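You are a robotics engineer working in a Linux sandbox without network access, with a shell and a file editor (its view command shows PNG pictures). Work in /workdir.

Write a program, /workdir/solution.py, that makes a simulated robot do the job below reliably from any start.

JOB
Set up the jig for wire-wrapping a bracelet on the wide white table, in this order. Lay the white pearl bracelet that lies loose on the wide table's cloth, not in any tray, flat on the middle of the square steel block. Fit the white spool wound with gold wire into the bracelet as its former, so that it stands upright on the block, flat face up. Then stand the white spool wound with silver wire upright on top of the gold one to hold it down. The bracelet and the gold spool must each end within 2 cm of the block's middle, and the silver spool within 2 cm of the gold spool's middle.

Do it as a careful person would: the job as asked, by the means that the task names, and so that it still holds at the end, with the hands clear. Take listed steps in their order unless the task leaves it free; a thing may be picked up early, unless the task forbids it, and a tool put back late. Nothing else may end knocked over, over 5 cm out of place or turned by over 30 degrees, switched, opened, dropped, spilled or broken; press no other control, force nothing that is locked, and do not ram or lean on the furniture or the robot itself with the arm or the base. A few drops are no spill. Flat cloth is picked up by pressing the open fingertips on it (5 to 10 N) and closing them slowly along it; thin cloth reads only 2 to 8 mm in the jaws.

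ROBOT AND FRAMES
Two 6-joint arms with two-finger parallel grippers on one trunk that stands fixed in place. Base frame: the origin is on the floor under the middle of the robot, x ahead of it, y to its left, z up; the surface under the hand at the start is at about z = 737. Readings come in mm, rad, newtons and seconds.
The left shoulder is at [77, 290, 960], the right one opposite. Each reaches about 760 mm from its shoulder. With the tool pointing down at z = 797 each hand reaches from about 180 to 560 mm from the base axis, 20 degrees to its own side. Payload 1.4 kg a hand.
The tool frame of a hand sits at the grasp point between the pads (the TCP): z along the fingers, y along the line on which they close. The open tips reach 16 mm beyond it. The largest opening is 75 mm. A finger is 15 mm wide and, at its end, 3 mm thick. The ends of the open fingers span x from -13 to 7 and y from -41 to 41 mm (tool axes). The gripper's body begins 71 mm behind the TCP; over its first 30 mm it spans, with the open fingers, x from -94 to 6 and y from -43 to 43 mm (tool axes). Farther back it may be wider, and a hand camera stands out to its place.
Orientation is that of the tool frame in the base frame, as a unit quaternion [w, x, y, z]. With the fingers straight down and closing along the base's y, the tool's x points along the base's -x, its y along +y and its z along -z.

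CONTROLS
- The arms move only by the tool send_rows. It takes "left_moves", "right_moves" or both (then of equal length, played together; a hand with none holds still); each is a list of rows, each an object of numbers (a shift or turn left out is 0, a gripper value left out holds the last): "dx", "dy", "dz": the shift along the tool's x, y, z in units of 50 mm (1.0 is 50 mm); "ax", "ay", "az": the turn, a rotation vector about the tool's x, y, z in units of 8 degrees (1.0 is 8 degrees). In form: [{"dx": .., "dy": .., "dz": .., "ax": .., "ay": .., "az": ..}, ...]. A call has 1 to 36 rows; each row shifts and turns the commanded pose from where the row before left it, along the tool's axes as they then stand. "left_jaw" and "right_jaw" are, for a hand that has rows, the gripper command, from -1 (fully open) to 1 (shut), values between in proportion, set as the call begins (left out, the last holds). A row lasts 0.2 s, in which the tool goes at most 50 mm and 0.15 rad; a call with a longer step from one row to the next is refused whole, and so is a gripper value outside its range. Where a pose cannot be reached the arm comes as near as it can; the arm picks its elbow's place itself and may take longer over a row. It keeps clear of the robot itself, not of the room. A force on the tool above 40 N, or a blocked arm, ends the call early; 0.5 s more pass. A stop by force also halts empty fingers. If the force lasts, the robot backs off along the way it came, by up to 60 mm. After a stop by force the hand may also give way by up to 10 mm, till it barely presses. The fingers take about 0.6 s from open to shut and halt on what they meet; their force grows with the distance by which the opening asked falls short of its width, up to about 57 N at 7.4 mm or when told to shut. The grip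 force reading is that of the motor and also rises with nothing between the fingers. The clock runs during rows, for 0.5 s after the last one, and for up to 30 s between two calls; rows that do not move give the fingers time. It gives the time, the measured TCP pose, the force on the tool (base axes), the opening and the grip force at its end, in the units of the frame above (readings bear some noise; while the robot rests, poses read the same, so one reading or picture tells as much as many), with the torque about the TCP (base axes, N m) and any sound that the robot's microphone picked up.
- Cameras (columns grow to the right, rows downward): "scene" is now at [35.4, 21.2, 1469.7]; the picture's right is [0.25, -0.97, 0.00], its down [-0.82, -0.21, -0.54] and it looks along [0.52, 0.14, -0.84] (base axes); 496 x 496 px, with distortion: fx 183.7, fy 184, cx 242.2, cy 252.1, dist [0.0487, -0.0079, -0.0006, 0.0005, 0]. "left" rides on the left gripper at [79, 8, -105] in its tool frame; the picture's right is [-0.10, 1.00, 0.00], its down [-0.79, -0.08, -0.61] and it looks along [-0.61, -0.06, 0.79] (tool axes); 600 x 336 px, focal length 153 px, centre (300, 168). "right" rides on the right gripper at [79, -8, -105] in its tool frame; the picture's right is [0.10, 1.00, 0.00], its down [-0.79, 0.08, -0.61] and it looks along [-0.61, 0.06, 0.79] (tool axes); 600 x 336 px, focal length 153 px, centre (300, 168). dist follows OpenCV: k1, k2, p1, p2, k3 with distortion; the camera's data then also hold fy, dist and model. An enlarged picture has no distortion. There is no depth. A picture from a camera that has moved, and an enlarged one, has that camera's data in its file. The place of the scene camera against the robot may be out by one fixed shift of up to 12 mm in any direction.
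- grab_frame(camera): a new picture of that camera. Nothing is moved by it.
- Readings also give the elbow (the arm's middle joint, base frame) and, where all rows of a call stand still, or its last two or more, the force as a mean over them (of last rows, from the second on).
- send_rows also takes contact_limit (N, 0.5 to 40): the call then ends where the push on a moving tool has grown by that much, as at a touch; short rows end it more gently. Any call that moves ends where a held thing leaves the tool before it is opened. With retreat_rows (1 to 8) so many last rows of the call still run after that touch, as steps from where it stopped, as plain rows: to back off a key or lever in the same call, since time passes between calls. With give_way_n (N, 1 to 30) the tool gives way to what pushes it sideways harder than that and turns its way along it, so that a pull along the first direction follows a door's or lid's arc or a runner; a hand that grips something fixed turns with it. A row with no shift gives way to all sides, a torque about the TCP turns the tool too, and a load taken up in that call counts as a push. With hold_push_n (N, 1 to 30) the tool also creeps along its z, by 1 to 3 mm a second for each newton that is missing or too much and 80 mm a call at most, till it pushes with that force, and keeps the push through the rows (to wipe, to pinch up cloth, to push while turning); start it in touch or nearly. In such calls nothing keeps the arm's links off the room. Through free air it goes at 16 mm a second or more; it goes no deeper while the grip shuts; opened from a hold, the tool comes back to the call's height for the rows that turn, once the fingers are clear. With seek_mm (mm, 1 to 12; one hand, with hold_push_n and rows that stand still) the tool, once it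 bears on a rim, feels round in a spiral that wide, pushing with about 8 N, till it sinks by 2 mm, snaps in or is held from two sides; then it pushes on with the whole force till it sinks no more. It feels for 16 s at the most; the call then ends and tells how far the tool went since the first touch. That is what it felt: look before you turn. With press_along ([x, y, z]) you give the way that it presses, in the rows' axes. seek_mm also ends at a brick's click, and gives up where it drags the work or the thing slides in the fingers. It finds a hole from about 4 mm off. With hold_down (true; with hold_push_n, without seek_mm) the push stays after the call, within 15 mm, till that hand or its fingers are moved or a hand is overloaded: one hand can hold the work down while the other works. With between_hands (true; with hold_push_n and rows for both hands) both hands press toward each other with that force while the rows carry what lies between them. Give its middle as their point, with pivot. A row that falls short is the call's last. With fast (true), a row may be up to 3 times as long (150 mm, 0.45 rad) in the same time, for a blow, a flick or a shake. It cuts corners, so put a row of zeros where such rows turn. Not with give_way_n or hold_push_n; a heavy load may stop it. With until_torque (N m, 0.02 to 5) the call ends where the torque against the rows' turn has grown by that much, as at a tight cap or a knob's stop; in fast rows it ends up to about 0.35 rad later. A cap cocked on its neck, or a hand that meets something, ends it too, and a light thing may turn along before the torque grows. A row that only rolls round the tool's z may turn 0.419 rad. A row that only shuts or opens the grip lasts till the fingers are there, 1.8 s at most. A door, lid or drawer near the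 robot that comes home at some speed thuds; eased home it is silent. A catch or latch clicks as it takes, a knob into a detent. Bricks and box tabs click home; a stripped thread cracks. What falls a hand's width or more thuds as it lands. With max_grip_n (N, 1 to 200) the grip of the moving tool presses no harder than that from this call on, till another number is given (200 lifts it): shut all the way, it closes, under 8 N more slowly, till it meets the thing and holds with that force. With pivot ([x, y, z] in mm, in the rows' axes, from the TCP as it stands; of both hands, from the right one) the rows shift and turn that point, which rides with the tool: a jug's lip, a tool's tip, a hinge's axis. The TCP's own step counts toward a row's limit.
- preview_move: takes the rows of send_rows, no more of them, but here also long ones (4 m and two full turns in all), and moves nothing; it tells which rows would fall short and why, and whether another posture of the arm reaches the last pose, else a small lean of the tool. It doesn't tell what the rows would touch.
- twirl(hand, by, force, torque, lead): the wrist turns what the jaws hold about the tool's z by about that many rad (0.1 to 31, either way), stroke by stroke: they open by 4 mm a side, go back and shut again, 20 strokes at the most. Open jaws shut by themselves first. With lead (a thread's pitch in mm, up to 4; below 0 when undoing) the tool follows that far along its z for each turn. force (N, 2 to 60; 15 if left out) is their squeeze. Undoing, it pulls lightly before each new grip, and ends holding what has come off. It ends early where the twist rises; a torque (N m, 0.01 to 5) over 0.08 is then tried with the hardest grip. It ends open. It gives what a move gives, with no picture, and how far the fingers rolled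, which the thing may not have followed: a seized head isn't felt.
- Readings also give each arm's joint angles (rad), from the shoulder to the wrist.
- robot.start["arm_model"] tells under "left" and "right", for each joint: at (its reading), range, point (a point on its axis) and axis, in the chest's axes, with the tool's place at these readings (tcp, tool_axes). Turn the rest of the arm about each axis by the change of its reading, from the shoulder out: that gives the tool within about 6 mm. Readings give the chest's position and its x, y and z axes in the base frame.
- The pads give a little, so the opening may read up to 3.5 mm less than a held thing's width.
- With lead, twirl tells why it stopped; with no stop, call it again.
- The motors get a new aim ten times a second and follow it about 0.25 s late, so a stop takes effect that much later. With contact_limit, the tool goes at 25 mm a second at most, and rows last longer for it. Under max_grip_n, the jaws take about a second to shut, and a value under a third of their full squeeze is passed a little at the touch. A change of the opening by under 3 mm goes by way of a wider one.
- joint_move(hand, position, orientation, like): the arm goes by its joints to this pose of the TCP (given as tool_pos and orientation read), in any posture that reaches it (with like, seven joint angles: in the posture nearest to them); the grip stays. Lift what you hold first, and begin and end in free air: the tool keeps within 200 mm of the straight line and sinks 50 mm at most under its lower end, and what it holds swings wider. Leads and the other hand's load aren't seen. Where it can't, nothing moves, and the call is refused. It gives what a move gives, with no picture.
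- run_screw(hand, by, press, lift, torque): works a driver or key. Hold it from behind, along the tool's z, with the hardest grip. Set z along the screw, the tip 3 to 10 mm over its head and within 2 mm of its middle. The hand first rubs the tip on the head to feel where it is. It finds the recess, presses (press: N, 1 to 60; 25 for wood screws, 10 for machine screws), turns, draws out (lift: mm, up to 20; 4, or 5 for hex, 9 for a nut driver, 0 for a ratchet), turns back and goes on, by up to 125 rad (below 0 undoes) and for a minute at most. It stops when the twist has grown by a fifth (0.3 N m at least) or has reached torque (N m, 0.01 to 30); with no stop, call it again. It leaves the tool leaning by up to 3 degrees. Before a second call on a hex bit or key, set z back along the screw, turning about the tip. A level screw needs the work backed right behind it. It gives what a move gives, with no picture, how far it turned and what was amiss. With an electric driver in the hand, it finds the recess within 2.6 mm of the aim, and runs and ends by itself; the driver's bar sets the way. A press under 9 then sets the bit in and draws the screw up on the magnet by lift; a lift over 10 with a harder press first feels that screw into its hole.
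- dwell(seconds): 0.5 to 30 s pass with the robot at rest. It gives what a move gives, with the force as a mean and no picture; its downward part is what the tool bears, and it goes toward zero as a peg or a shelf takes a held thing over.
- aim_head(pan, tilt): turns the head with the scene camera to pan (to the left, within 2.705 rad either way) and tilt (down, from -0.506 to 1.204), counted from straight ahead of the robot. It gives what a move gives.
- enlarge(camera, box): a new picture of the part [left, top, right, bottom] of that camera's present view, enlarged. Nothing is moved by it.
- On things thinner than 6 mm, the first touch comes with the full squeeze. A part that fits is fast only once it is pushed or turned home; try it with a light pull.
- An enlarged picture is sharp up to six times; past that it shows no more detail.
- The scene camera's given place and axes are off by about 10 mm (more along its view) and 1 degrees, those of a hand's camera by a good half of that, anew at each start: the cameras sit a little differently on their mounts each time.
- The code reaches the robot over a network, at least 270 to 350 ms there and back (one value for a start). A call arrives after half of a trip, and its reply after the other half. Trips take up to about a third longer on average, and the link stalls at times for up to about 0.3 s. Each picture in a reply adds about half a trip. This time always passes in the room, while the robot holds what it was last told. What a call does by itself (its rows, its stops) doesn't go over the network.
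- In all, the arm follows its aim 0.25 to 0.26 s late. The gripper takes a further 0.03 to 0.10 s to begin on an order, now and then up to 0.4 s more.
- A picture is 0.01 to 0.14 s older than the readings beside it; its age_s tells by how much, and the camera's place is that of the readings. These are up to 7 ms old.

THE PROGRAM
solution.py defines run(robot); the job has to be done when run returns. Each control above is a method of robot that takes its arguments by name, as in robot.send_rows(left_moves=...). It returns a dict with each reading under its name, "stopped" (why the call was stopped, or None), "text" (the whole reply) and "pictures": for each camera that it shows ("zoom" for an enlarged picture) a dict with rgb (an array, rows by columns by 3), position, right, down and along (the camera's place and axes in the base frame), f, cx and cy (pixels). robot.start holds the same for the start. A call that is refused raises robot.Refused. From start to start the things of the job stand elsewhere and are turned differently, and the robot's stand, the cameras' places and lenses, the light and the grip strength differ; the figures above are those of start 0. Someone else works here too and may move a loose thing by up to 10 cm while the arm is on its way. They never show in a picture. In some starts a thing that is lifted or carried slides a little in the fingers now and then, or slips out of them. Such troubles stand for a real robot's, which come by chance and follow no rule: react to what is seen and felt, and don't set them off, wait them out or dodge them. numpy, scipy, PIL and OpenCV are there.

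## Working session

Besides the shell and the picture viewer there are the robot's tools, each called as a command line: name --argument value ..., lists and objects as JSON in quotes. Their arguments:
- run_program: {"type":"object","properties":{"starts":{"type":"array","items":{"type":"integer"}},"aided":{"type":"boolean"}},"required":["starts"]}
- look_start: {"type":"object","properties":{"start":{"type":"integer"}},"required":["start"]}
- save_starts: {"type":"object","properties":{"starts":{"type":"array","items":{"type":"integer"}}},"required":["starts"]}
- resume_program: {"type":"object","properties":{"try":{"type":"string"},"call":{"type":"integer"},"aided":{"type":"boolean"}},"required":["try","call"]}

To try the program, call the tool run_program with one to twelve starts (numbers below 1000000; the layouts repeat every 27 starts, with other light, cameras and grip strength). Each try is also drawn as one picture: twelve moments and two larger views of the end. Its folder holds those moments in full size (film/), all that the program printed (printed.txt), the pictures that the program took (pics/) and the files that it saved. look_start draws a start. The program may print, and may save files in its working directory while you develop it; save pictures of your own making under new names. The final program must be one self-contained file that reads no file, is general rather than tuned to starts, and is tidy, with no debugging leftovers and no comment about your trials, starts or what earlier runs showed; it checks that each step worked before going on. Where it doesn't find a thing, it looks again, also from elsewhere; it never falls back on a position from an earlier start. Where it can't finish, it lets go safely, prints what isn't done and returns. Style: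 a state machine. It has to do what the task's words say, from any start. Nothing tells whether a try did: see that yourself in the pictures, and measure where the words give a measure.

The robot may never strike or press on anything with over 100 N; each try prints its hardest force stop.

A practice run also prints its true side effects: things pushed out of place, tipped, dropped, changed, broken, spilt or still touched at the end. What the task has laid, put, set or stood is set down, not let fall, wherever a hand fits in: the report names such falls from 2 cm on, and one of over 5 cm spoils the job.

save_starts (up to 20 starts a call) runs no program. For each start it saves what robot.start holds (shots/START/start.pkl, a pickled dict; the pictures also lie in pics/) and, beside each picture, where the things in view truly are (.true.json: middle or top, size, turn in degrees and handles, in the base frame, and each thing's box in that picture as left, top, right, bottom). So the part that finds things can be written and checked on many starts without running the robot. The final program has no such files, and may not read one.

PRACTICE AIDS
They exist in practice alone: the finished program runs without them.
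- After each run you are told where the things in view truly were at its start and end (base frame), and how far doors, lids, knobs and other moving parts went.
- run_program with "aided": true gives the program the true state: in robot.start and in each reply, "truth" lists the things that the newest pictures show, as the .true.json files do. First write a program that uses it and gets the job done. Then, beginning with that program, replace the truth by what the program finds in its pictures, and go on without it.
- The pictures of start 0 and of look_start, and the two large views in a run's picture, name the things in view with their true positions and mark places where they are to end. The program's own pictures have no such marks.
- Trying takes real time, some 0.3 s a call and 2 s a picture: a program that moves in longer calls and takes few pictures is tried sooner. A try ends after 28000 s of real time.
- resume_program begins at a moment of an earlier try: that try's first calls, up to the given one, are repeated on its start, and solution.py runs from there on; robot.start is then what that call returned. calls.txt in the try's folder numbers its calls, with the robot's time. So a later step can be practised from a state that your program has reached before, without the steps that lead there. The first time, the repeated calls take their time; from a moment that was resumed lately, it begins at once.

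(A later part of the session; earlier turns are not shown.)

```bash
cd /workdir; cat src/a_head.py src/b_shapes.py src/c_vision.py
```

```text
"""Sets up the wire-wrapping jig: bracelet on the block, gold spool in it, silver spool on top.

The scene camera tells roughly where the things are. Each hand then measures them with its own
camera, by fitting their outlines to the edges in enlarged pictures, and steers the held thing
onto its seat by what it sees of both. Lengths are in mm and angles in rad.
"""
from collections import namedtuple
from copy import copy

import cv2
import numpy as np
from scipy.spatial.transform import Rotation

UP = np.array([0.0, 0.0, 1.0])
TABLE_Z = 745.0


# ---------------------------------------------------------------- geometry

def turn(vector):
    """The rotation matrix of a rotation vector."""
    return Rotation.from_rotvec(vector).as_matrix()


def turn_vector(matrix):
    return Rotation.from_matrix(matrix).as_rotvec()


def unit(v):
    return v / np.maximum(np.linalg.norm(v, axis=-1, keepdims=True), 1e-9)


def flat(v):
    return v * np.array([1.0, 1.0, 0.0])


def length(v):
    return float(np.linalg.norm(v))


def tipping(a, b):
    """The shortest rotation vector that takes direction a to direction b."""
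    axis = np.cross(a, b)
    return unit(axis) * np.arctan2(length(axis), a @ b)


def angle(a, b):
    return length(tipping(a, b))


class Pose:
    """A place p and an orientation R."""

    def __init__(self, p, R=None):
        self.p = np.array(p, float)
        self.R = np.eye(3) if R is None else R

    def __matmul__(self, other):
        return Pose(self.outward(other.p), self.R @ other.R)

    def inverse(self):
        return Pose(-self.p @ self.R, self.R.T)

    def outward(self, points):
        return points @ self.R.T + self.p

    def inward(self, points):
        return (points - self.p) @ self.R

    def shifted(self, by):
        return Pose(self.p + by, self.R)

    def with_axis(self, axis):
        return self.turned(tipping(self.axis, axis), self.p)

    def turned(self, vector, about):
        R = turn(vector)
        return Pose(about + R @ (self.p - about), R @ self.R)

    @property
    def axis(self):
        return self.R[:, 2]


# ---------------------------------------------------------------- shapes
# A shape's origin is the middle of its underside. Its outline is a set of edge samples: a point,
# a tangent that keeps the inside on the viewer's left, the picture channel in which the edge
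# shows, and whether that channel rises (+1) or falls (-1) outward (0: either way).

LIGHT, GOLD = 0, 1
Outline = namedtuple("Outline", "points tangents channel sign")


def samples(points, tangents, channel, sign):
    count = len(points)
    return Outline(points, tangents, np.full(count, channel), np.full(count, sign))


def joined(parts):
    return Outline(*(np.concatenate(column) for column in zip(*parts)))


def chosen(outline, keep):
    return Outline(*(column[keep] for column in outline))


def circle(radius, z, count, start=0.0, span=2 * np.pi):
    """Points and tangents of a level arc."""
    angles = start + span * (np.arange(count) + 0.5) / count
    cos, sin = np.cos(angles), np.sin(angles)
    return np.c_[radius * cos, radius * sin, np.full(count, z)], np.c_[-sin, cos, 0 * cos]


def line(a, b, count):
    a, b = np.array(a, float), np.array(b, float)
    share = (np.arange(count)[:, None] + 0.5) / count
    return a + share * (b - a), np.tile(unit(b - a), (count, 1))


def behind_cylinder(points, eye, radius, low, high):
    """Which points an upright cylinder round the z axis hides from the eye."""
    ray = unit(eye - points)
    rise = np.where(np.abs(ray[:, 2]) < 1e-6, 1e-6, ray[:, 2])
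    ends = np.sort([(low - points[:, 2]) / rise, (high - points[:, 2]) / rise], axis=0)
    first = np.maximum(ends[0], 0.0)
    nearest = -np.sum(flat(points) * ray, axis=1) / (np.sum(flat(ray) ** 2, axis=1) + 1e-9)
    inside = points + ray * np.clip(nearest, first, np.maximum(first, ends[1]))[:, None]
    return (ends[1] > first) & (np.linalg.norm(flat(inside), axis=1) < radius)


class Round:
    """A shape that is round as seen from above."""

    def spans(self, points, margin):
        return np.linalg.norm(flat(points), axis=1) < self.radius + margin

    def hold_near(self, point):
        """The place nearest to a point at which the pads take a firm hold."""
        return point


class Bracelet(Round):
    """A ring of 26 beads, every fifth one golden."""

    height, radius, string, bead = 8.0, 37.0, 33.2, 3.7
    face = height / 2
    turns = np.radians(np.arange(0, 360, 5))
    least_quality, swell = 0.2, 0.3
    beads = circle(string, face, 26)[0]
    golden = np.arange(26) % 5 == 0

    def hold_near(self, point):
        return self.beads[np.argmin(np.linalg.norm(self.beads - point, axis=1))]

    def hides(self, points, eye, margin=0.0):
        ray = unit(eye - points)
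        to_bead = self.beads[None] - points[:, None]
        ahead = np.einsum("pbk,pk->pb", to_bead, ray)
        aside = np.sum(to_bead ** 2, axis=2) - ahead ** 2
        return np.any((ahead > 0) & (aside < (self.bead + margin) ** 2), axis=1)

    def outline(self, eye, coarse):
        rim, along = circle(self.bead, 0.0, 14)
        parts = []
        for middle, golden in zip(self.beads, self.golden):
            if golden or not coarse:
                toward = unit(eye - middle)
                right = unit(np.cross(UP, toward))
                axes = np.array([right, np.cross(toward, right), toward])
                parts.append(samples(middle + rim @ axes, along @ axes, GOLD if golden else LIGHT, -1))
        outline = joined(parts)
        lifted = outline.points + 0.5 * unit(eye - outline.points)
        return chosen(outline, ~self.hides(lifted, eye))

    def score(self, plan, yaw):
        beads = self.beads @ turn(UP * yaw).T
        plain = np.vstack([beads[~self.golden], circle(20, 0, 6)[0], circle(46, 0, 10)[0]])
        return plan.mean("gold", beads[self.golden]) - 1.5 * plan.mean("gold", plain)


class Spool(Round):
    """Two white flanges with wire between them and a dark hole down the middle."""

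    height, radius, flange, wire, hole = 26.0, 27.9, 2.2, 24.5, 4.6
    face = height
    turns = [0.0]
    least_quality, swell = 0.25, 0.01

    def __init__(self, golden):
        self.golden = golden

    def hides(self, points, eye, margin=0.0):
        return (behind_cylinder(points, eye, self.wire + margin, 0.0, self.height)
                | behind_cylinder(points, eye, self.radius + margin, -margin, self.flange)
                | behind_cylinder(points, eye, self.radius + margin,
                                  self.height - self.flange, self.height + margin))

    def near_arc(self, eye, radius, z, count):
        half = np.arccos(min(radius / max(length(flat(eye)), 1e-6), 0.9))
        return circle(radius, z, count, np.arctan2(eye[1], eye[0]) - half, 2 * half)

    def outline(self, eye, coarse):
        under_top = self.height - self.flange
        away = np.arctan2(-eye[1], -eye[0])
        wire_edge = (GOLD, -1) if self.golden else (LIGHT, 0)
        foot = self.near_arc(eye, self.wire, self.flange, 30)
        left, right = flat(self.near_arc(eye, self.wire, 0.0, 200)[0][[0, -1]])
        below_top = self.near_arc(eye, self.radius, under_top, 30)
        parts = [samples(*circle(self.hole, self.height, 24), LIGHT, 1),
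                 samples(*circle(self.radius, self.height, 36, away - 1.7, 3.4), LIGHT, 0),
                 samples(*below_top, *((GOLD, 1) if self.golden else (LIGHT, -1))),
                 samples(*foot, *wire_edge),
                 samples(*line(left + UP * under_top, left + UP * self.flange, 12), *wire_edge),
                 samples(*line(right + UP * self.flange, right + UP * under_top, 12), *wire_edge)]
        if not coarse:
            parts.append(samples(*self.near_arc(eye, self.radius, 0.0, 30), LIGHT, -1))
        outline = joined(parts)
        lifted = outline.points + 0.3 * unit(eye - outline.points)
        return chosen(outline, ~self.hides(lifted, eye, -0.1))

    def band(self, eye):
        """Points on the part of the wire that faces the eye and is not hidden."""
        points = np.vstack([self.near_arc(eye, self.wire, z, 12)[0][2:-2] for z in (5, 8, 11, 14)])
        return points[~self.hides(points + 4 * unit(eye - points), eye)]

    def score(self, plan, yaw):
        face = np.vstack([circle(11, 0, 12)[0], circle(19, 0, 16)[0]])
        depth = plan.mean("light", face) - plan.mean("light", circle(2, 0, 4)[0])
        return (0.5 * np.minimum(depth, 1.2) + 0.6 * plan.edges(*circle(self.radius, 0, 48))
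                - plan.mean("colour", face) - plan.mean("rough", face))


class Block:
    """The square steel block."""

    height, radius, half = 20.0, 71.0, 49.6
    face = height
    turns = np.radians(np.arange(0, 90, 5))
    least_quality, swell = 0.4, 0.01
    corners = half * np.array([[1, -1, 0], [1, 1, 0], [-1, 1, 0], [-1, -1, 0]], float)

    def spans(self, points, margin):
        return np.abs(flat(points)).max(axis=1) < self.half + margin

    def sides(self):
        return zip(self.corners, np.roll(self.corners, -1, axis=0))

    def outline(self, eye, coarse):
        top = UP * (self.height - 0.4)
        facing = [eye @ unit(a + b) > self.half + 5 for a, b in self.sides()]
        parts = []
        for i, (a, b) in enumerate(self.sides()):
            parts.append(samples(*line(a + top, b + top, 24), LIGHT, 0))
            if facing[i] and not coarse:
                parts.append(samples(*line(a, b, 12), LIGHT, 0))
            if facing[i] != facing[i - 1]:
                parts.append(samples(*line(a, a + top, 5), LIGHT, 0))
        return joined(parts)

    def score(self, plan, yaw):
        R = turn(UP * yaw)
        sides = [plan.edges(*line(R @ a, R @ b, 16)) for a, b in self.sides()]
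        face = np.vstack([circle(42, 0, 12)[0], circle(56, 0, 12)[0]])
        return (np.mean(sides, axis=0) + np.min(sides, axis=0)) / 2 - plan.mean("colour", face)


class Fingers:
    """The two fingers at some opening, in the tool frame."""

    swell = 0.01
    # One finger as seen from the hand's camera; y is counted from its gripping face.
    contour = np.array([[-80, 4, -60], [-3.8, 0, 16.5], [7, 0, 16], [7.6, 2, 15.2],
                        [10, 6.2, -14.2], [10.9, 24.9, -60], [5, 40, -75]])

    def __init__(self, opening):
        one = self.contour + [0, opening / 2, 0]
        self.both = [one, (one * [1, -1, 1])[::-1]]

    def outline(self, eye, coarse):
        parts = []
        for contour in self.both:
            for a, b in zip(contour, contour[1:]):
                points, tangents = line(a, b, int(length(b - a) / 2) + 4)
                parts.append(chosen(samples(points, -tangents, LIGHT, 1), points[:, 2] > -12))
        return joined(parts)

    def bulk(self):
        """Points on the fingers, the gripper's body and its camera, and the room that each needs."""
        edges = [line(a, b, 8)[0] for contour in self.both for a, b in zip(contour, contour[1:])]
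        body = [line([x, -55, -71], [x, 55, -71], 8)[0] for x in (-94, -44, 6)]
        camera = [line([79 + x, -20, z - 105], [79 + x, 20, z - 105], 3)[0]
                  for x, z in ((16, 0), (0, 16), (12, -16))]
        points = np.vstack(edges + body + camera)
        return points, np.clip(0.25 * (8 - points[:, 2]), -2.0, 8.0)


# ---------------------------------------------------------------- vision

Fit = namedtuple("Fit", "pose quality seen")


def blurred(image, sigma):
    return cv2.GaussianBlur(image, (0, 0), sigma)


def sampled(image, pixels):
    """The image's values at pixel places given as rows by columns by 2."""
    return cv2.remap(image, pixels.astype(np.float32), None, cv2.INTER_LINEAR,
                     borderMode=cv2.BORDER_REPLICATE)


def camera_pose(picture):
    axes = np.array([picture["right"], picture["down"], picture["along"]]).T
    return Pose(picture["position"], Rotation.from_matrix(axes).as_matrix())


def box_round(picture, camera, point, radius):
    """The part of a camera's plain picture that shows a ball of this radius round a point."""
    size = np.array(picture["rgb"].shape[1::-1], float)
    local = camera.inward(point)
    depth = max(local[2], 40.0)
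    middle = np.array([picture["cx"], picture["cy"]]) + picture["f"] * local[:2] / depth
    half = size / 2 * np.clip(2 * picture["f"] * radius / depth / size[1], 1 / 6, 0.9)
    middle = np.clip(middle, half, size - half)
    return [int(round(v)) for v in np.r_[middle - half, middle + half]]


class View:
    """One picture without distortion, with its camera and the channels used for fitting."""

    def __init__(self, picture):
        self.camera = camera_pose(picture)
        self.f = picture["f"]
        self.middle = np.array([picture["cx"], picture["cy"]])
        rgb = blurred(picture["rgb"].astype(np.float32), 0.8)
        grey = rgb.mean(axis=2)
        tint = np.ptp(rgb, axis=2) / (grey + 1)
        white = (tint <= np.quantile(tint, 0.6)) & (grey >= np.quantile(grey, 0.3))
        if white.any():
            cast = np.median(rgb[white], axis=0) + 1
            rgb *= cast.mean() / cast
        red, blue = rgb[..., 0], rgb[..., 2]
        self.light = np.log(grey + 15)
        self.gold = np.clip((red - blue) / (red + blue + 25) / 0.4, 0, 1)
        self.colour = np.clip(np.ptp(rgb, axis=2) / (grey + 25) / 0.5 - 0.2, 0, 1)
        self.blind = np.ones(grey.shape, np.uint8)
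        self.blind[3:-3, 3:-3] = 0

    def project(self, points):
        local = self.camera.inward(points)
        return self.middle + self.f * local[..., :2] / np.maximum(local[..., 2:], 1.0)

    def scale(self, point):
        """Pixels to the mm at a point."""
        return self.f / max(self.camera.inward(point)[2], 30.0)

    def blank(self, polygon, margin):
        """Leaves out the part of the picture that a polygon in space covers."""
        corners = [np.round(self.project(polygon)).astype(np.int32)]
        cv2.fillPoly(self.blind, corners, 1)
        cv2.polylines(self.blind, corners, True, 1, int(2 * margin * self.scale(polygon[2])) + 1)

    def blank_thing(self, shape, pose):
        rims = pose.outward(np.vstack([circle(shape.radius, z, 24)[0] for z in (0, shape.height)]))
        hull = cv2.convexHull(self.project(rims).astype(np.float32), returnPoints=False)
        self.blank(rims[hull.ravel()], 0.8)

    def shows(self, pixels):
        rows, columns = self.blind.shape
        x, y = np.clip(np.round(pixels), 0, [columns - 1, rows - 1]).astype(int).T
        return self.blind[y, x] == 0

    def wire_matches(self, spool, pose):
        """Whether the wire of a spool at this pose is in sight and of that spool's colour."""
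        pixels = self.project(pose.outward(spool.band(pose.inward(self.camera.p))))
        pixels = pixels[self.shows(pixels)]
        return len(pixels) > 3 and (np.median(sampled(self.gold, pixels[None])) > 0.35) == spool.golden

    def edges_near(self, pixels, normals, outline, reach, grain):
        """How far along each normal the best edge lies (pixels), and how clear it is (0 to 1)."""
        step = grain / 2
        offsets = step * np.arange(-np.ceil(reach / step) - 2, np.ceil(reach / step) + 3)
        across = pixels[:, None] + offsets[None, :, None] * normals[:, None]
        aside = grain * normals[:, None, ::-1] * [1, -1]
        light, gold = (sum(sampled(image, across + k * aside) for k in (-1, 0, 1)) / 3
                       for image in (self.light, self.gold))
        profile = np.where(outline.channel[:, None] == GOLD, 0.4 * gold, light)
        slope = profile[:, 2:] - profile[:, :-2]
        sign = outline.sign[:, None]
        slope = np.where(sign == 0, np.abs(slope), sign * slope)
        before, here, after = slope[:, :-2], slope[:, 1:-1], slope[:, 2:]
        offsets = offsets[2:-2]
        clear = np.where((here >= before) & (here > after) & (here > 0),
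                         here / (np.abs(here) + 0.03), 0.0)
        best = np.argmax(clear * np.exp(-0.7 * (offsets / reach) ** 2), axis=1)
        at = np.arange(len(best)), best
        bend = np.minimum(before[at] - 2 * here[at] + after[at], -1e-6)
        return offsets[best] + step * np.clip((before[at] - after[at]) / (2 * bend), -1, 1), clear[at]


class Plan:
    """A picture redrawn as seen from straight above a level plane."""

    cell = 1.5

    def __init__(self, view, middle, extent):
        x, y = (np.arange(-half, half, self.cell) for half in np.broadcast_to(extent, 2))
        self.places = middle + np.stack([*np.meshgrid(x, y), np.zeros((len(y), len(x)))], axis=-1)
        pixels = view.project(self.places)
        self.shown = view.shows(pixels.reshape(-1, 2)).reshape(pixels.shape[:2])
        soften = max(0.3, 0.3 * self.cell * view.scale(middle))
        light, gold, colour = (sampled(blurred(image, soften), pixels)
                               for image in (view.light, view.gold, view.colour))
        dy, dx = np.gradient(light)
        steep = dx * dx + dy * dy
        weight = self.shown / (steep + 0.02 ** 2)
        maps = {"light": light, "gold": blurred(gold * self.shown, 0.7), "colour": colour,
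                "rough": steep / (steep + 0.1 ** 2) * self.shown,
                "straight": 1.5 * blurred((dx * dx - dy * dy) * weight, 1.2),
                "slanted": 1.5 * blurred(2 * dx * dy * weight, 1.2)}
        self.border = int(75 / self.cell)
        self.maps = {name: np.pad(image.astype(np.float32), self.border, mode="edge")
                     for name, image in maps.items()}

    def mean(self, name, offsets, weights=None):
        """For each place, the mean of a map over the points at these offsets from it."""
        rows, columns = self.shown.shape
        total = np.zeros((rows, columns), np.float32)
        cells = np.round(offsets[:, :2] / self.cell).astype(int) + self.border
        for i, (x, y) in enumerate(cells):
            part = self.maps[name][y:y + rows, x:x + columns]
            total += part if weights is None else np.float32(weights[i]) * part
        return total / len(cells)

    def edges(self, offsets, tangents):
        """For each place, how well the edges at these offsets follow the tangents."""
        x, y = tangents[:, 0], tangents[:, 1]
        return self.mean("straight", offsets, y * y - x * x) - self.mean("slanted", offsets, 2 * x * y)


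def candidates(view, shape, around, extent, axis, depths, count):
    """The likeliest poses of a shape with this axis within extent of a place, best first."""
    frame = Pose(around + UP * shape.height / 2 - axis * shape.height / 2, turn(tipping(UP, axis)))
    view = copy(view)
    view.camera = frame.inverse() @ view.camera
    found = []
    for depth in depths if unit(view.camera.p - UP * shape.face)[2] > 0.1 else ():
        middle = view.camera.p + depth * (UP * shape.face - view.camera.p)
        plan = Plan(view, middle, np.add(extent, shape.radius))
        scores = np.array([shape.score(plan, yaw) for yaw in shape.turns])
        best = scores.max(axis=0)
        peaks = best >= cv2.dilate(best, np.ones((15, 15)))
        peaks &= np.all(np.abs(plan.places - middle)[..., :2] <= extent, axis=-1) & (best > 0.05)
        for y, x in sorted(np.argwhere(peaks), key=lambda at: -best[tuple(at)])[:count]:
            yaw = shape.turns[scores[:, y, x].argmax()]
            found.append((best[y, x], Pose(plan.places[y, x] - UP * shape.face, turn(UP * yaw))))
    return [frame @ pose for _, pose in sorted(found, key=lambda pair: -pair[0])[:count]]


def fit(view, shape, guess, spread=20.0, lean=0.05, covers=(), reaches=(6, 4, 2.5, 1.5, 1, 0.8, 0.8)):
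    """Moves a guessed pose till the shape's outline lies on the picture's edges.

    spread and lean tell how far the place and the axis may be off; covers are other things, as
    (shape, pose), that may hide parts of it. The quality is the share of the outline in sight that
    has found a clear edge, and seen is the share that is in sight.
    """
    pose, eye, swell = guess, view.camera.p, np.zeros(2)
    firmness = 1 / np.r_[np.broadcast_to(spread, 3), np.broadcast_to(lean, 3), shape.swell, shape.swell]
    if np.ndim(lean) == 0:
        firmness[5] = 1.0
    for reach in reaches:
        scale = view.scale(pose.p)
        grain = max(1.0, 0.3 * scale)
        outline = shape.outline(pose.inward(eye), reach > 2)
        points = pose.outward(outline.points)
        keep = view.shows(view.project(points))
        for other, place in covers:
            keep &= ~other.hides(place.inward(points), place.inward(eye), 0.7)
        if keep.sum() < 12:
            return Fit(guess, 0.0, 0.0)
        outline, points = chosen(outline, keep), points[keep]
        pixels = view.project(points)
        along = unit(view.project(points + 0.1 * outline.tangents @ pose.R.T) - pixels)
        normals = along[:, ::-1] * [-1, 1]
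        local = view.camera.inward(points)
        swelling = np.eye(2)[outline.channel] * view.f / local[:, 2:]
        pixels += normals * (swelling @ swell)[:, None]
        reach = max(reach * scale, 1.5)
        gaps, clear = view.edges_near(pixels, normals, outline, reach, grain)

        slant = -np.sum(normals * local[:, :2], axis=1) / local[:, 2]
        pull = (np.c_[normals, slant] * view.f / local[:, 2:]) @ view.camera.R.T
        effect = np.c_[pull, np.cross(points - pose.p, pull), swelling]
        strayed = np.r_[pose.p - guess.p, turn_vector(pose.R @ guess.R.T), swell]
        noise, left = reach / 3, gaps
        for loosened in (3, 2, 1, 1):
            weights = clear ** 2 / (1 + (left / (loosened * noise)) ** 2) ** 2
            weights *= 60 / len(gaps) / noise ** 2
            step = np.linalg.solve(effect.T @ (weights[:, None] * effect) + np.diag(firmness ** 2),
                                   effect.T @ (weights * gaps) - firmness ** 2 * strayed)
            left = gaps - effect @ step
        pose, swell = Pose(pose.p + step[:3], turn(step[3:6]) @ pose.R), swell + step[6:]
    quality = np.mean(clear * np.exp(-(left / max(0.4 * scale, 0.7)) ** 2))
    return Fit(pose, float(quality), float(keep.mean()))


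def is_clear(view, shape, found):
    if found.quality < shape.least_quality or found.seen < 0.3:
        return False
    return not isinstance(shape, Spool) or view.wire_matches(shape, found.pose)


def find(view, shape, around, extent, axes, depths=(1.0,), spread=15.0, lean=0.05, count=4):
    """The best clear fit of a shape within extent of a place, about one of these axes, or None."""
    fits = [fit(view, shape, guess, spread, lean)
            for axis in axes for guess in candidates(view, shape, around, extent, axis, depths, count)]
    return max((found for found in fits if is_clear(view, shape, found)),
               key=lambda found: found.quality, default=None)


def leaning(by, count):
    """Axes that lean by an angle, all round the upright."""
    return [turn(by * along) @ UP for along in circle(1.0, 0.0, count)[1]]
```

```bash
cd /workdir; cat src/d_hand.py src/e_plan.py
```

```text
# ---------------------------------------------------------------- one arm with its hand and camera

FULL_OPENING = 75.0
WRIST = np.array([-44.0, 0.0, -166.3])   # where the last two joint axes cross, in the tool frame
WRIST_LINK = 74.0                        # from there back to the wrist's pitch axis
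SHOULDER_OFFSET = 20.0                   # from the shoulder's upright axis to its pitch axis
EASY_SPAN, FULL_SPAN = 500.0, 513.0      # shoulder to wrist: planned for, and the most to be used
EASY_ROLL = 1.88


class Setback(Exception):
    """A step did not work out."""


def tool_axes(heading, tilt, up=UP):
    """The fingers point down, leaning by tilt toward the heading, and close along a level line."""
    return (turn(tipping(UP, up)) @ turn(UP * heading) @ turn([0, -tilt, 0])
            @ np.diag([-1.0, 1.0, -1.0]))


def rows_between(start, end, step):
    """Equal rows, in the units of send_rows, from one commanded pose to another."""
    spin = turn_vector(start.R.T @ end.R)
    count = int(max(1, np.ceil(length(end.p - start.p) / step), np.ceil(length(spin) / 0.1)))
    rows = []
    for i in range(count):
        shift = (end.p - start.p) / count @ start.R @ turn(spin * i / count)
        values = np.r_[shift / 50, np.degrees(spin / count) / 8]
        rows.append(dict(zip(("dx", "dy", "dz", "ax", "ay", "az"), map(float, values))))
    return rows


class Hand:
    def __init__(self, robot, side):
        self.robot, self.side = robot, side
        model = robot.start["arm_model"][side]
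        self.shoulder = np.add(robot.start["chest position"],
                               [*model["point"][0][:2], model["point"][1][2]])
        self.home = Pose(self.shoulder + [270, np.sign(self.shoulder[1]) * 100, 40], tool_axes(0, 0))
        self.read(robot.start)
        self.command = self.pose
        self.plain_picture = robot.start["pictures"][side]
        self.told_mount = self.pose.inverse() @ camera_pose(self.plain_picture)
        self.mount = self.told_mount
        self.calibrated = False
        self.up = UP           # the true upright, in the frame of this arm's readings
        self.table = TABLE_Z   # the table's height in that frame

    def read(self, reply):
        w, x, y, z = reply[self.side + "_orientation"]
        self.pose = Pose(reply[self.side + "_tool_pos"], Rotation.from_quat([x, y, z, w]).as_matrix())
        self.opening = reply[self.side + "_grip_width"]

    def from_true(self, pose):
        """A true pose as this arm's readings would give it."""
        return pose.turned(tipping(UP, self.up), pose.p).shifted(UP * (self.table - TABLE_Z))

    def to_true(self, pose):
        return pose.turned(tipping(self.up, UP), pose.p).shifted(UP * (TABLE_Z - self.table))

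    # reach

    def heading(self, point):
        return np.arctan2(point[1] - self.shoulder[1], point[0] - self.shoulder[0])

    def inward(self, point):
        return unit(flat(self.shoulder - point))

    def dipped(self, point, dip):
        """The axis of a thing at a point that leans toward the shoulder by an angle."""
        return unit(self.up + dip * self.inward(point))

    def wrist(self, pose):
        """For a tool pose: the wrist's pitch axis as a point, the arm's heading and the wrist's roll."""
        crossing = pose.outward(WRIST)
        outward = unit(flat(crossing - self.shoulder))
        ahead, upward = unit(np.array([pose.axis @ outward, pose.axis[2]]))
        across = (ahead * UP - upward * outward) @ pose.R
        return (crossing - WRIST_LINK * (ahead * outward + upward * UP), outward,
                np.arctan2(across[1], -across[0]))

    def span(self, pose):
        """How far the arm must stretch from shoulder to wrist for a tool pose."""
        point, outward, _ = self.wrist(pose)
        return length(point - self.shoulder - SHOULDER_OFFSET * outward)

    def overreach(self, pose):
        """By about how many mm a tool pose lies beyond what the arm does with ease."""
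        roll = self.wrist(pose)[2]
        return max(0.0, self.span(pose) - EASY_SPAN) + 200 * max(0.0, abs(roll) - EASY_ROLL)

    def drawn_in(self, pose, span=EASY_SPAN):
        """The pose, moved toward the robot as far as the arm's length asks."""
        inward = self.inward(pose.p)
        for _ in range(200):
            if self.span(pose) <= span:
                break
            pose = pose.shifted(2 * inward)
        return pose

    # motion

    def move(self, *poses, step=30.0, **options):
        """Commands the tool through these poses and lets it come to rest."""
        rows, last = [], self.command
        for pose in poses:
            rows += rows_between(last, pose, step)
            last = pose
        rows.append({"dx": 0.0})
        for first in range(0, len(rows), 36):
            reply = self.robot.send_rows(**{self.side + "_moves": rows[first:first + 36]}, **options)
            self.read(reply)
            if reply["stopped"] or "out of reach" in reply["text"]:
                self.command = self.pose
                raise Setback(f"the {self.side} arm stopped: {reply['stopped'] or 'out of reach'}")
        self.command = last

    def set_opening(self, opening, force=200):
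        jaw = float(np.clip(1 - 2 * opening / FULL_OPENING, -1, 1))
        self.move(self.command, self.command, self.command,
                  max_grip_n=force, **{self.side + "_jaw": jaw})

    def rise(self, height):
        """Goes straight up till the tool is at that height."""
        if self.pose.p[2] < height:
            raised = Pose([*self.command.p[:2], height], self.command.R)
            self.move(self.drawn_in(raised, FULL_SPAN - 3), step=15.0)

    def go_home(self):
        if length(self.command.p - self.home.p) > 1:
            self.rise(TABLE_Z + 130)
            self.move(self.home, step=40.0)

    def nudge(self, point, by):
        """Shifts a point that rides with the tool a little sideways, and down.

        The shoulder and the elbow stick whenever they turn back, so they are only used to sink;
        the wrist's pitch, which follows finely, moves the point toward or away from the robot.
        """
        pivot, outward, _ = self.wrist(self.pose)
        lever = point - pivot
        pitch = np.clip(by @ outward, -6.0, 6.0) / lever[2] * np.cross(UP, outward)
        rest = by - np.cross(pitch, lever)
        rest[2] = min(rest[2], 0.0)
        self.move(self.command.turned(pitch, self.wrist(self.command)[0]).shifted(rest), step=6.0)

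    def steer(self, point, goal, within, tries=5):
        """Brings a point of the tool frame down to a goal, by the readings."""
        for _ in range(tries):
            place = self.pose.outward(point)
            if length(flat(goal - place)) < within and place[2] < goal[2] + 1.5:
                return
            self.nudge(place, goal - place)

    # sight

    def look(self, point, radius, mask_fingers=True):
        """An enlarged view round a point; it also renews the tool's pose."""
        box = box_round(self.plain_picture, self.pose @ self.mount, point, radius)
        view = View(self.robot.enlarge(camera=self.side, box=box)["pictures"]["zoom"])
        self.pose = view.camera @ self.told_mount.inverse()
        view.camera = self.pose @ self.mount
        if mask_fingers:
            for finger in Fingers(self.opening).both:
                view.blank(self.pose.outward(finger), 1.5)
        return view

    def calibrate(self):
        """Finds where the camera truly sits against the open fingers."""
        view = self.look(self.pose.outward(np.array([0.0, 0.0, 8.0])), 42.0, mask_fingers=False)
        fits = [fit(view, Fingers(self.opening), self.pose.shifted(depth * view.camera.axis),
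                    10.0, np.full(3, 0.004), reaches=(10, 7, 5, 3, 2, 1, 0.8, 0.8))
                for depth in (-14, 0, 14)]
        best = max(fits, key=lambda found: found.quality)
        if best.quality > 0.55:
            self.mount = best.pose.inverse() @ view.camera
            self.calibrated = True


# ---------------------------------------------------------------- the things and where they are

WORK_MIDDLE = np.array([490.0, 0.0, TABLE_Z])   # the part of the table that the hands can reach
WORK_EXTENT = (270.0, 330.0)

# How a kind of thing is held: the height on the thing and the possible distances from its middle
# at which the pads go, how far along the fingers it then lies, the least and the best tilt of the
# fingers, the opening to come down with, the openings that mean it is held, and the squeeze.
Grip = namedtuple("Grip", "height sides depth least_tilt best_tilt opening held force")
BRACELET_GRIP = Grip(4.0, (-33.0, 33.0), 12.6, -0.35, -0.07, 26.0, (3.0, 12.0), 20)
SPOOL_GRIP = Grip(25.0, (0.0,), 6.5, 0.07, 0.21, FULL_OPENING, (44.0, 60.0), 20)


class Thing:
    def __init__(self, name, shape, grip=None, seat=None, seat_level=0.0, dip=0.0):
        self.name, self.shape, self.grip = name, shape, grip
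        self.seat = seat              # the thing that it is to be centred on
        self.seat_level = seat_level  # height of its underside over the table once it is there
        self.dip = dip                # how far it leans toward the robot as it is put there
        self.level = 0.0              # that height at present
        self.seen = None              # its pose by the scene camera
        self.placed = False
        self.disturbed = False        # it may have fallen, and so may lie aslant


class Layout:
    """What is known of the things on the table."""

    def __init__(self):
        self.block = Thing("steel block", Block())
        self.bracelet = Thing("bracelet", Bracelet(), BRACELET_GRIP, self.block, Block.height)
        self.gold = Thing("gold spool", Spool(True), SPOOL_GRIP, self.bracelet, Block.height, dip=0.09)
        self.silver = Thing("silver spool", Spool(False), SPOOL_GRIP, self.bracelet,
                            Block.height + Spool.height)
        self.steps = [self.bracelet, self.gold, self.silver]
        self.things = [self.block] + self.steps
        self.scene_errors = []   # where hands found things, less where the scene camera put them

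    def scene_error(self):
        return np.median(self.scene_errors, axis=0) if self.scene_errors else np.zeros(3)

    def pose(self, thing):
        return Pose(flat(thing.seen.p + self.scene_error()) + UP * (TABLE_Z + thing.level), thing.seen.R)

    def note(self, thing, pose):
        thing.seen = Pose(pose.p - self.scene_error(), pose.R)

    def stack(self):
        return [self.block] + [step for step in self.steps if step.placed]

    def note_first_sight(self, thing, pose):
        """Unless the thing has moved, a hand's first sight of it tells the scene camera's error."""
        shift = flat(pose.p - self.pose(thing).p)
        stack = self.stack() if thing in self.stack() else []
        poses = {other: self.pose(other).shifted(shift) for other in stack} | {thing: pose}
        if len(stack) < 2 and length(shift) < (20 if len(self.scene_errors) > 1 else 45):
            self.scene_errors.append(flat(pose.p - thing.seen.p))
        for other, place in poses.items():
            self.note(other, place)

    def relief(self, without, margin):
        """A function that tells how high the other things rise over the table at or near points."""
        others = [(other.shape, self.pose(other)) for other in self.things if other is not without]

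        def heights(points):
            return np.max([shape.spans(pose.inward(flat(points) + UP * pose.p[2]), margin)
                           * (pose.p[2] - TABLE_Z + shape.height) for shape, pose in others], axis=0)
        return heights

    def free_spots(self, thing):
        """Places on the bare table for a thing, the roomy ones near to both hands first."""
        others = [(other.shape, self.pose(other).p) for other in self.things if other is not thing]
        nearest = min(self.pose(other).p[0] for other in self.things)
        grid = [np.array([x, y, TABLE_Z]) for x in np.arange(min(nearest, 440), 580, 15.0)
                for y in np.arange(-150, 151, 15.0)]

        def merit(spot):
            room = min(length(flat(spot - place)) - shape.radius for shape, place in others)
            return min(room, 75) - 0.15 * np.hypot(spot[0], abs(spot[1]) + 300)
        return sorted(grid, key=merit, reverse=True)


# ---------------------------------------------------------------- how a thing is taken

SWINGS = np.radians([0, -25, 25, -50, 50, -75, 75, -90, 90, -98, 98, -106, 106, -114, 114])


class Stance:
    """A hand at a thing: its fingers tilted, swung from the arm's heading, and to one side."""

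    def __init__(self, hand, grip, tilt, swing, side):
        self.hand, self.grip, self.tilt, self.swing, self.side = hand, grip, tilt, swing, side
        along = np.clip(1 + 9 * tilt, -2.5, 4.3) if side else -1.0
        self.pad = np.array([along, 0.0, grip.depth])   # where the thing lies on the pads

    def pose(self, place):
        """The tool's pose at a thing that has this pose."""
        R = tool_axes(self.hand.heading(place.p) + self.swing, self.tilt, place.axis)
        return Pose(place.p + self.grip.height * place.axis + self.side * R[:, 1] - R @ self.pad, R)


class Planner:
    """Weighs tool poses at a thing by the arm's reach and the room round the hand."""

    def __init__(self, layout, thing):
        self.grip = thing.grip
        self.heights = layout.relief(thing, 7.0)
        self.bulk, self.room = Fingers(thing.grip.opening).bulk()

    def strain(self, hand, pose):
        """By about how many mm a tool pose lacks reach or room."""
        points = hand.to_true(pose).outward(self.bulk)
        crowding = np.max(TABLE_Z + self.heights(points) + self.room - points[:, 2])
        return hand.overreach(pose.shifted(UP * 15)) + max(0.0, crowding)

    def best(self, hand, source, goal, dip):
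        """The cost and the stance of the easiest way to move the thing between two poses."""
        source, goal = hand.from_true(source), hand.from_true(goal).with_axis(hand.dipped(goal.p, dip))
        grip, best = self.grip, (np.inf, None)
        options = [(abs(tilt - grip.best_tilt) + 0.03 * abs(swing), tilt, swing, side)
                   for tilt in np.arange(grip.least_tilt, 0.92, 0.035)
                   for swing in SWINGS for side in grip.sides]
        for cost, *manner in sorted(options):
            if cost > best[0]:
                break
            stance = Stance(hand, grip, *manner)
            for place in (goal, source):
                if cost < best[0]:
                    cost += 0.05 * self.strain(hand, stance.pose(place))
            if cost < best[0]:
                best = cost, stance
        return best
```

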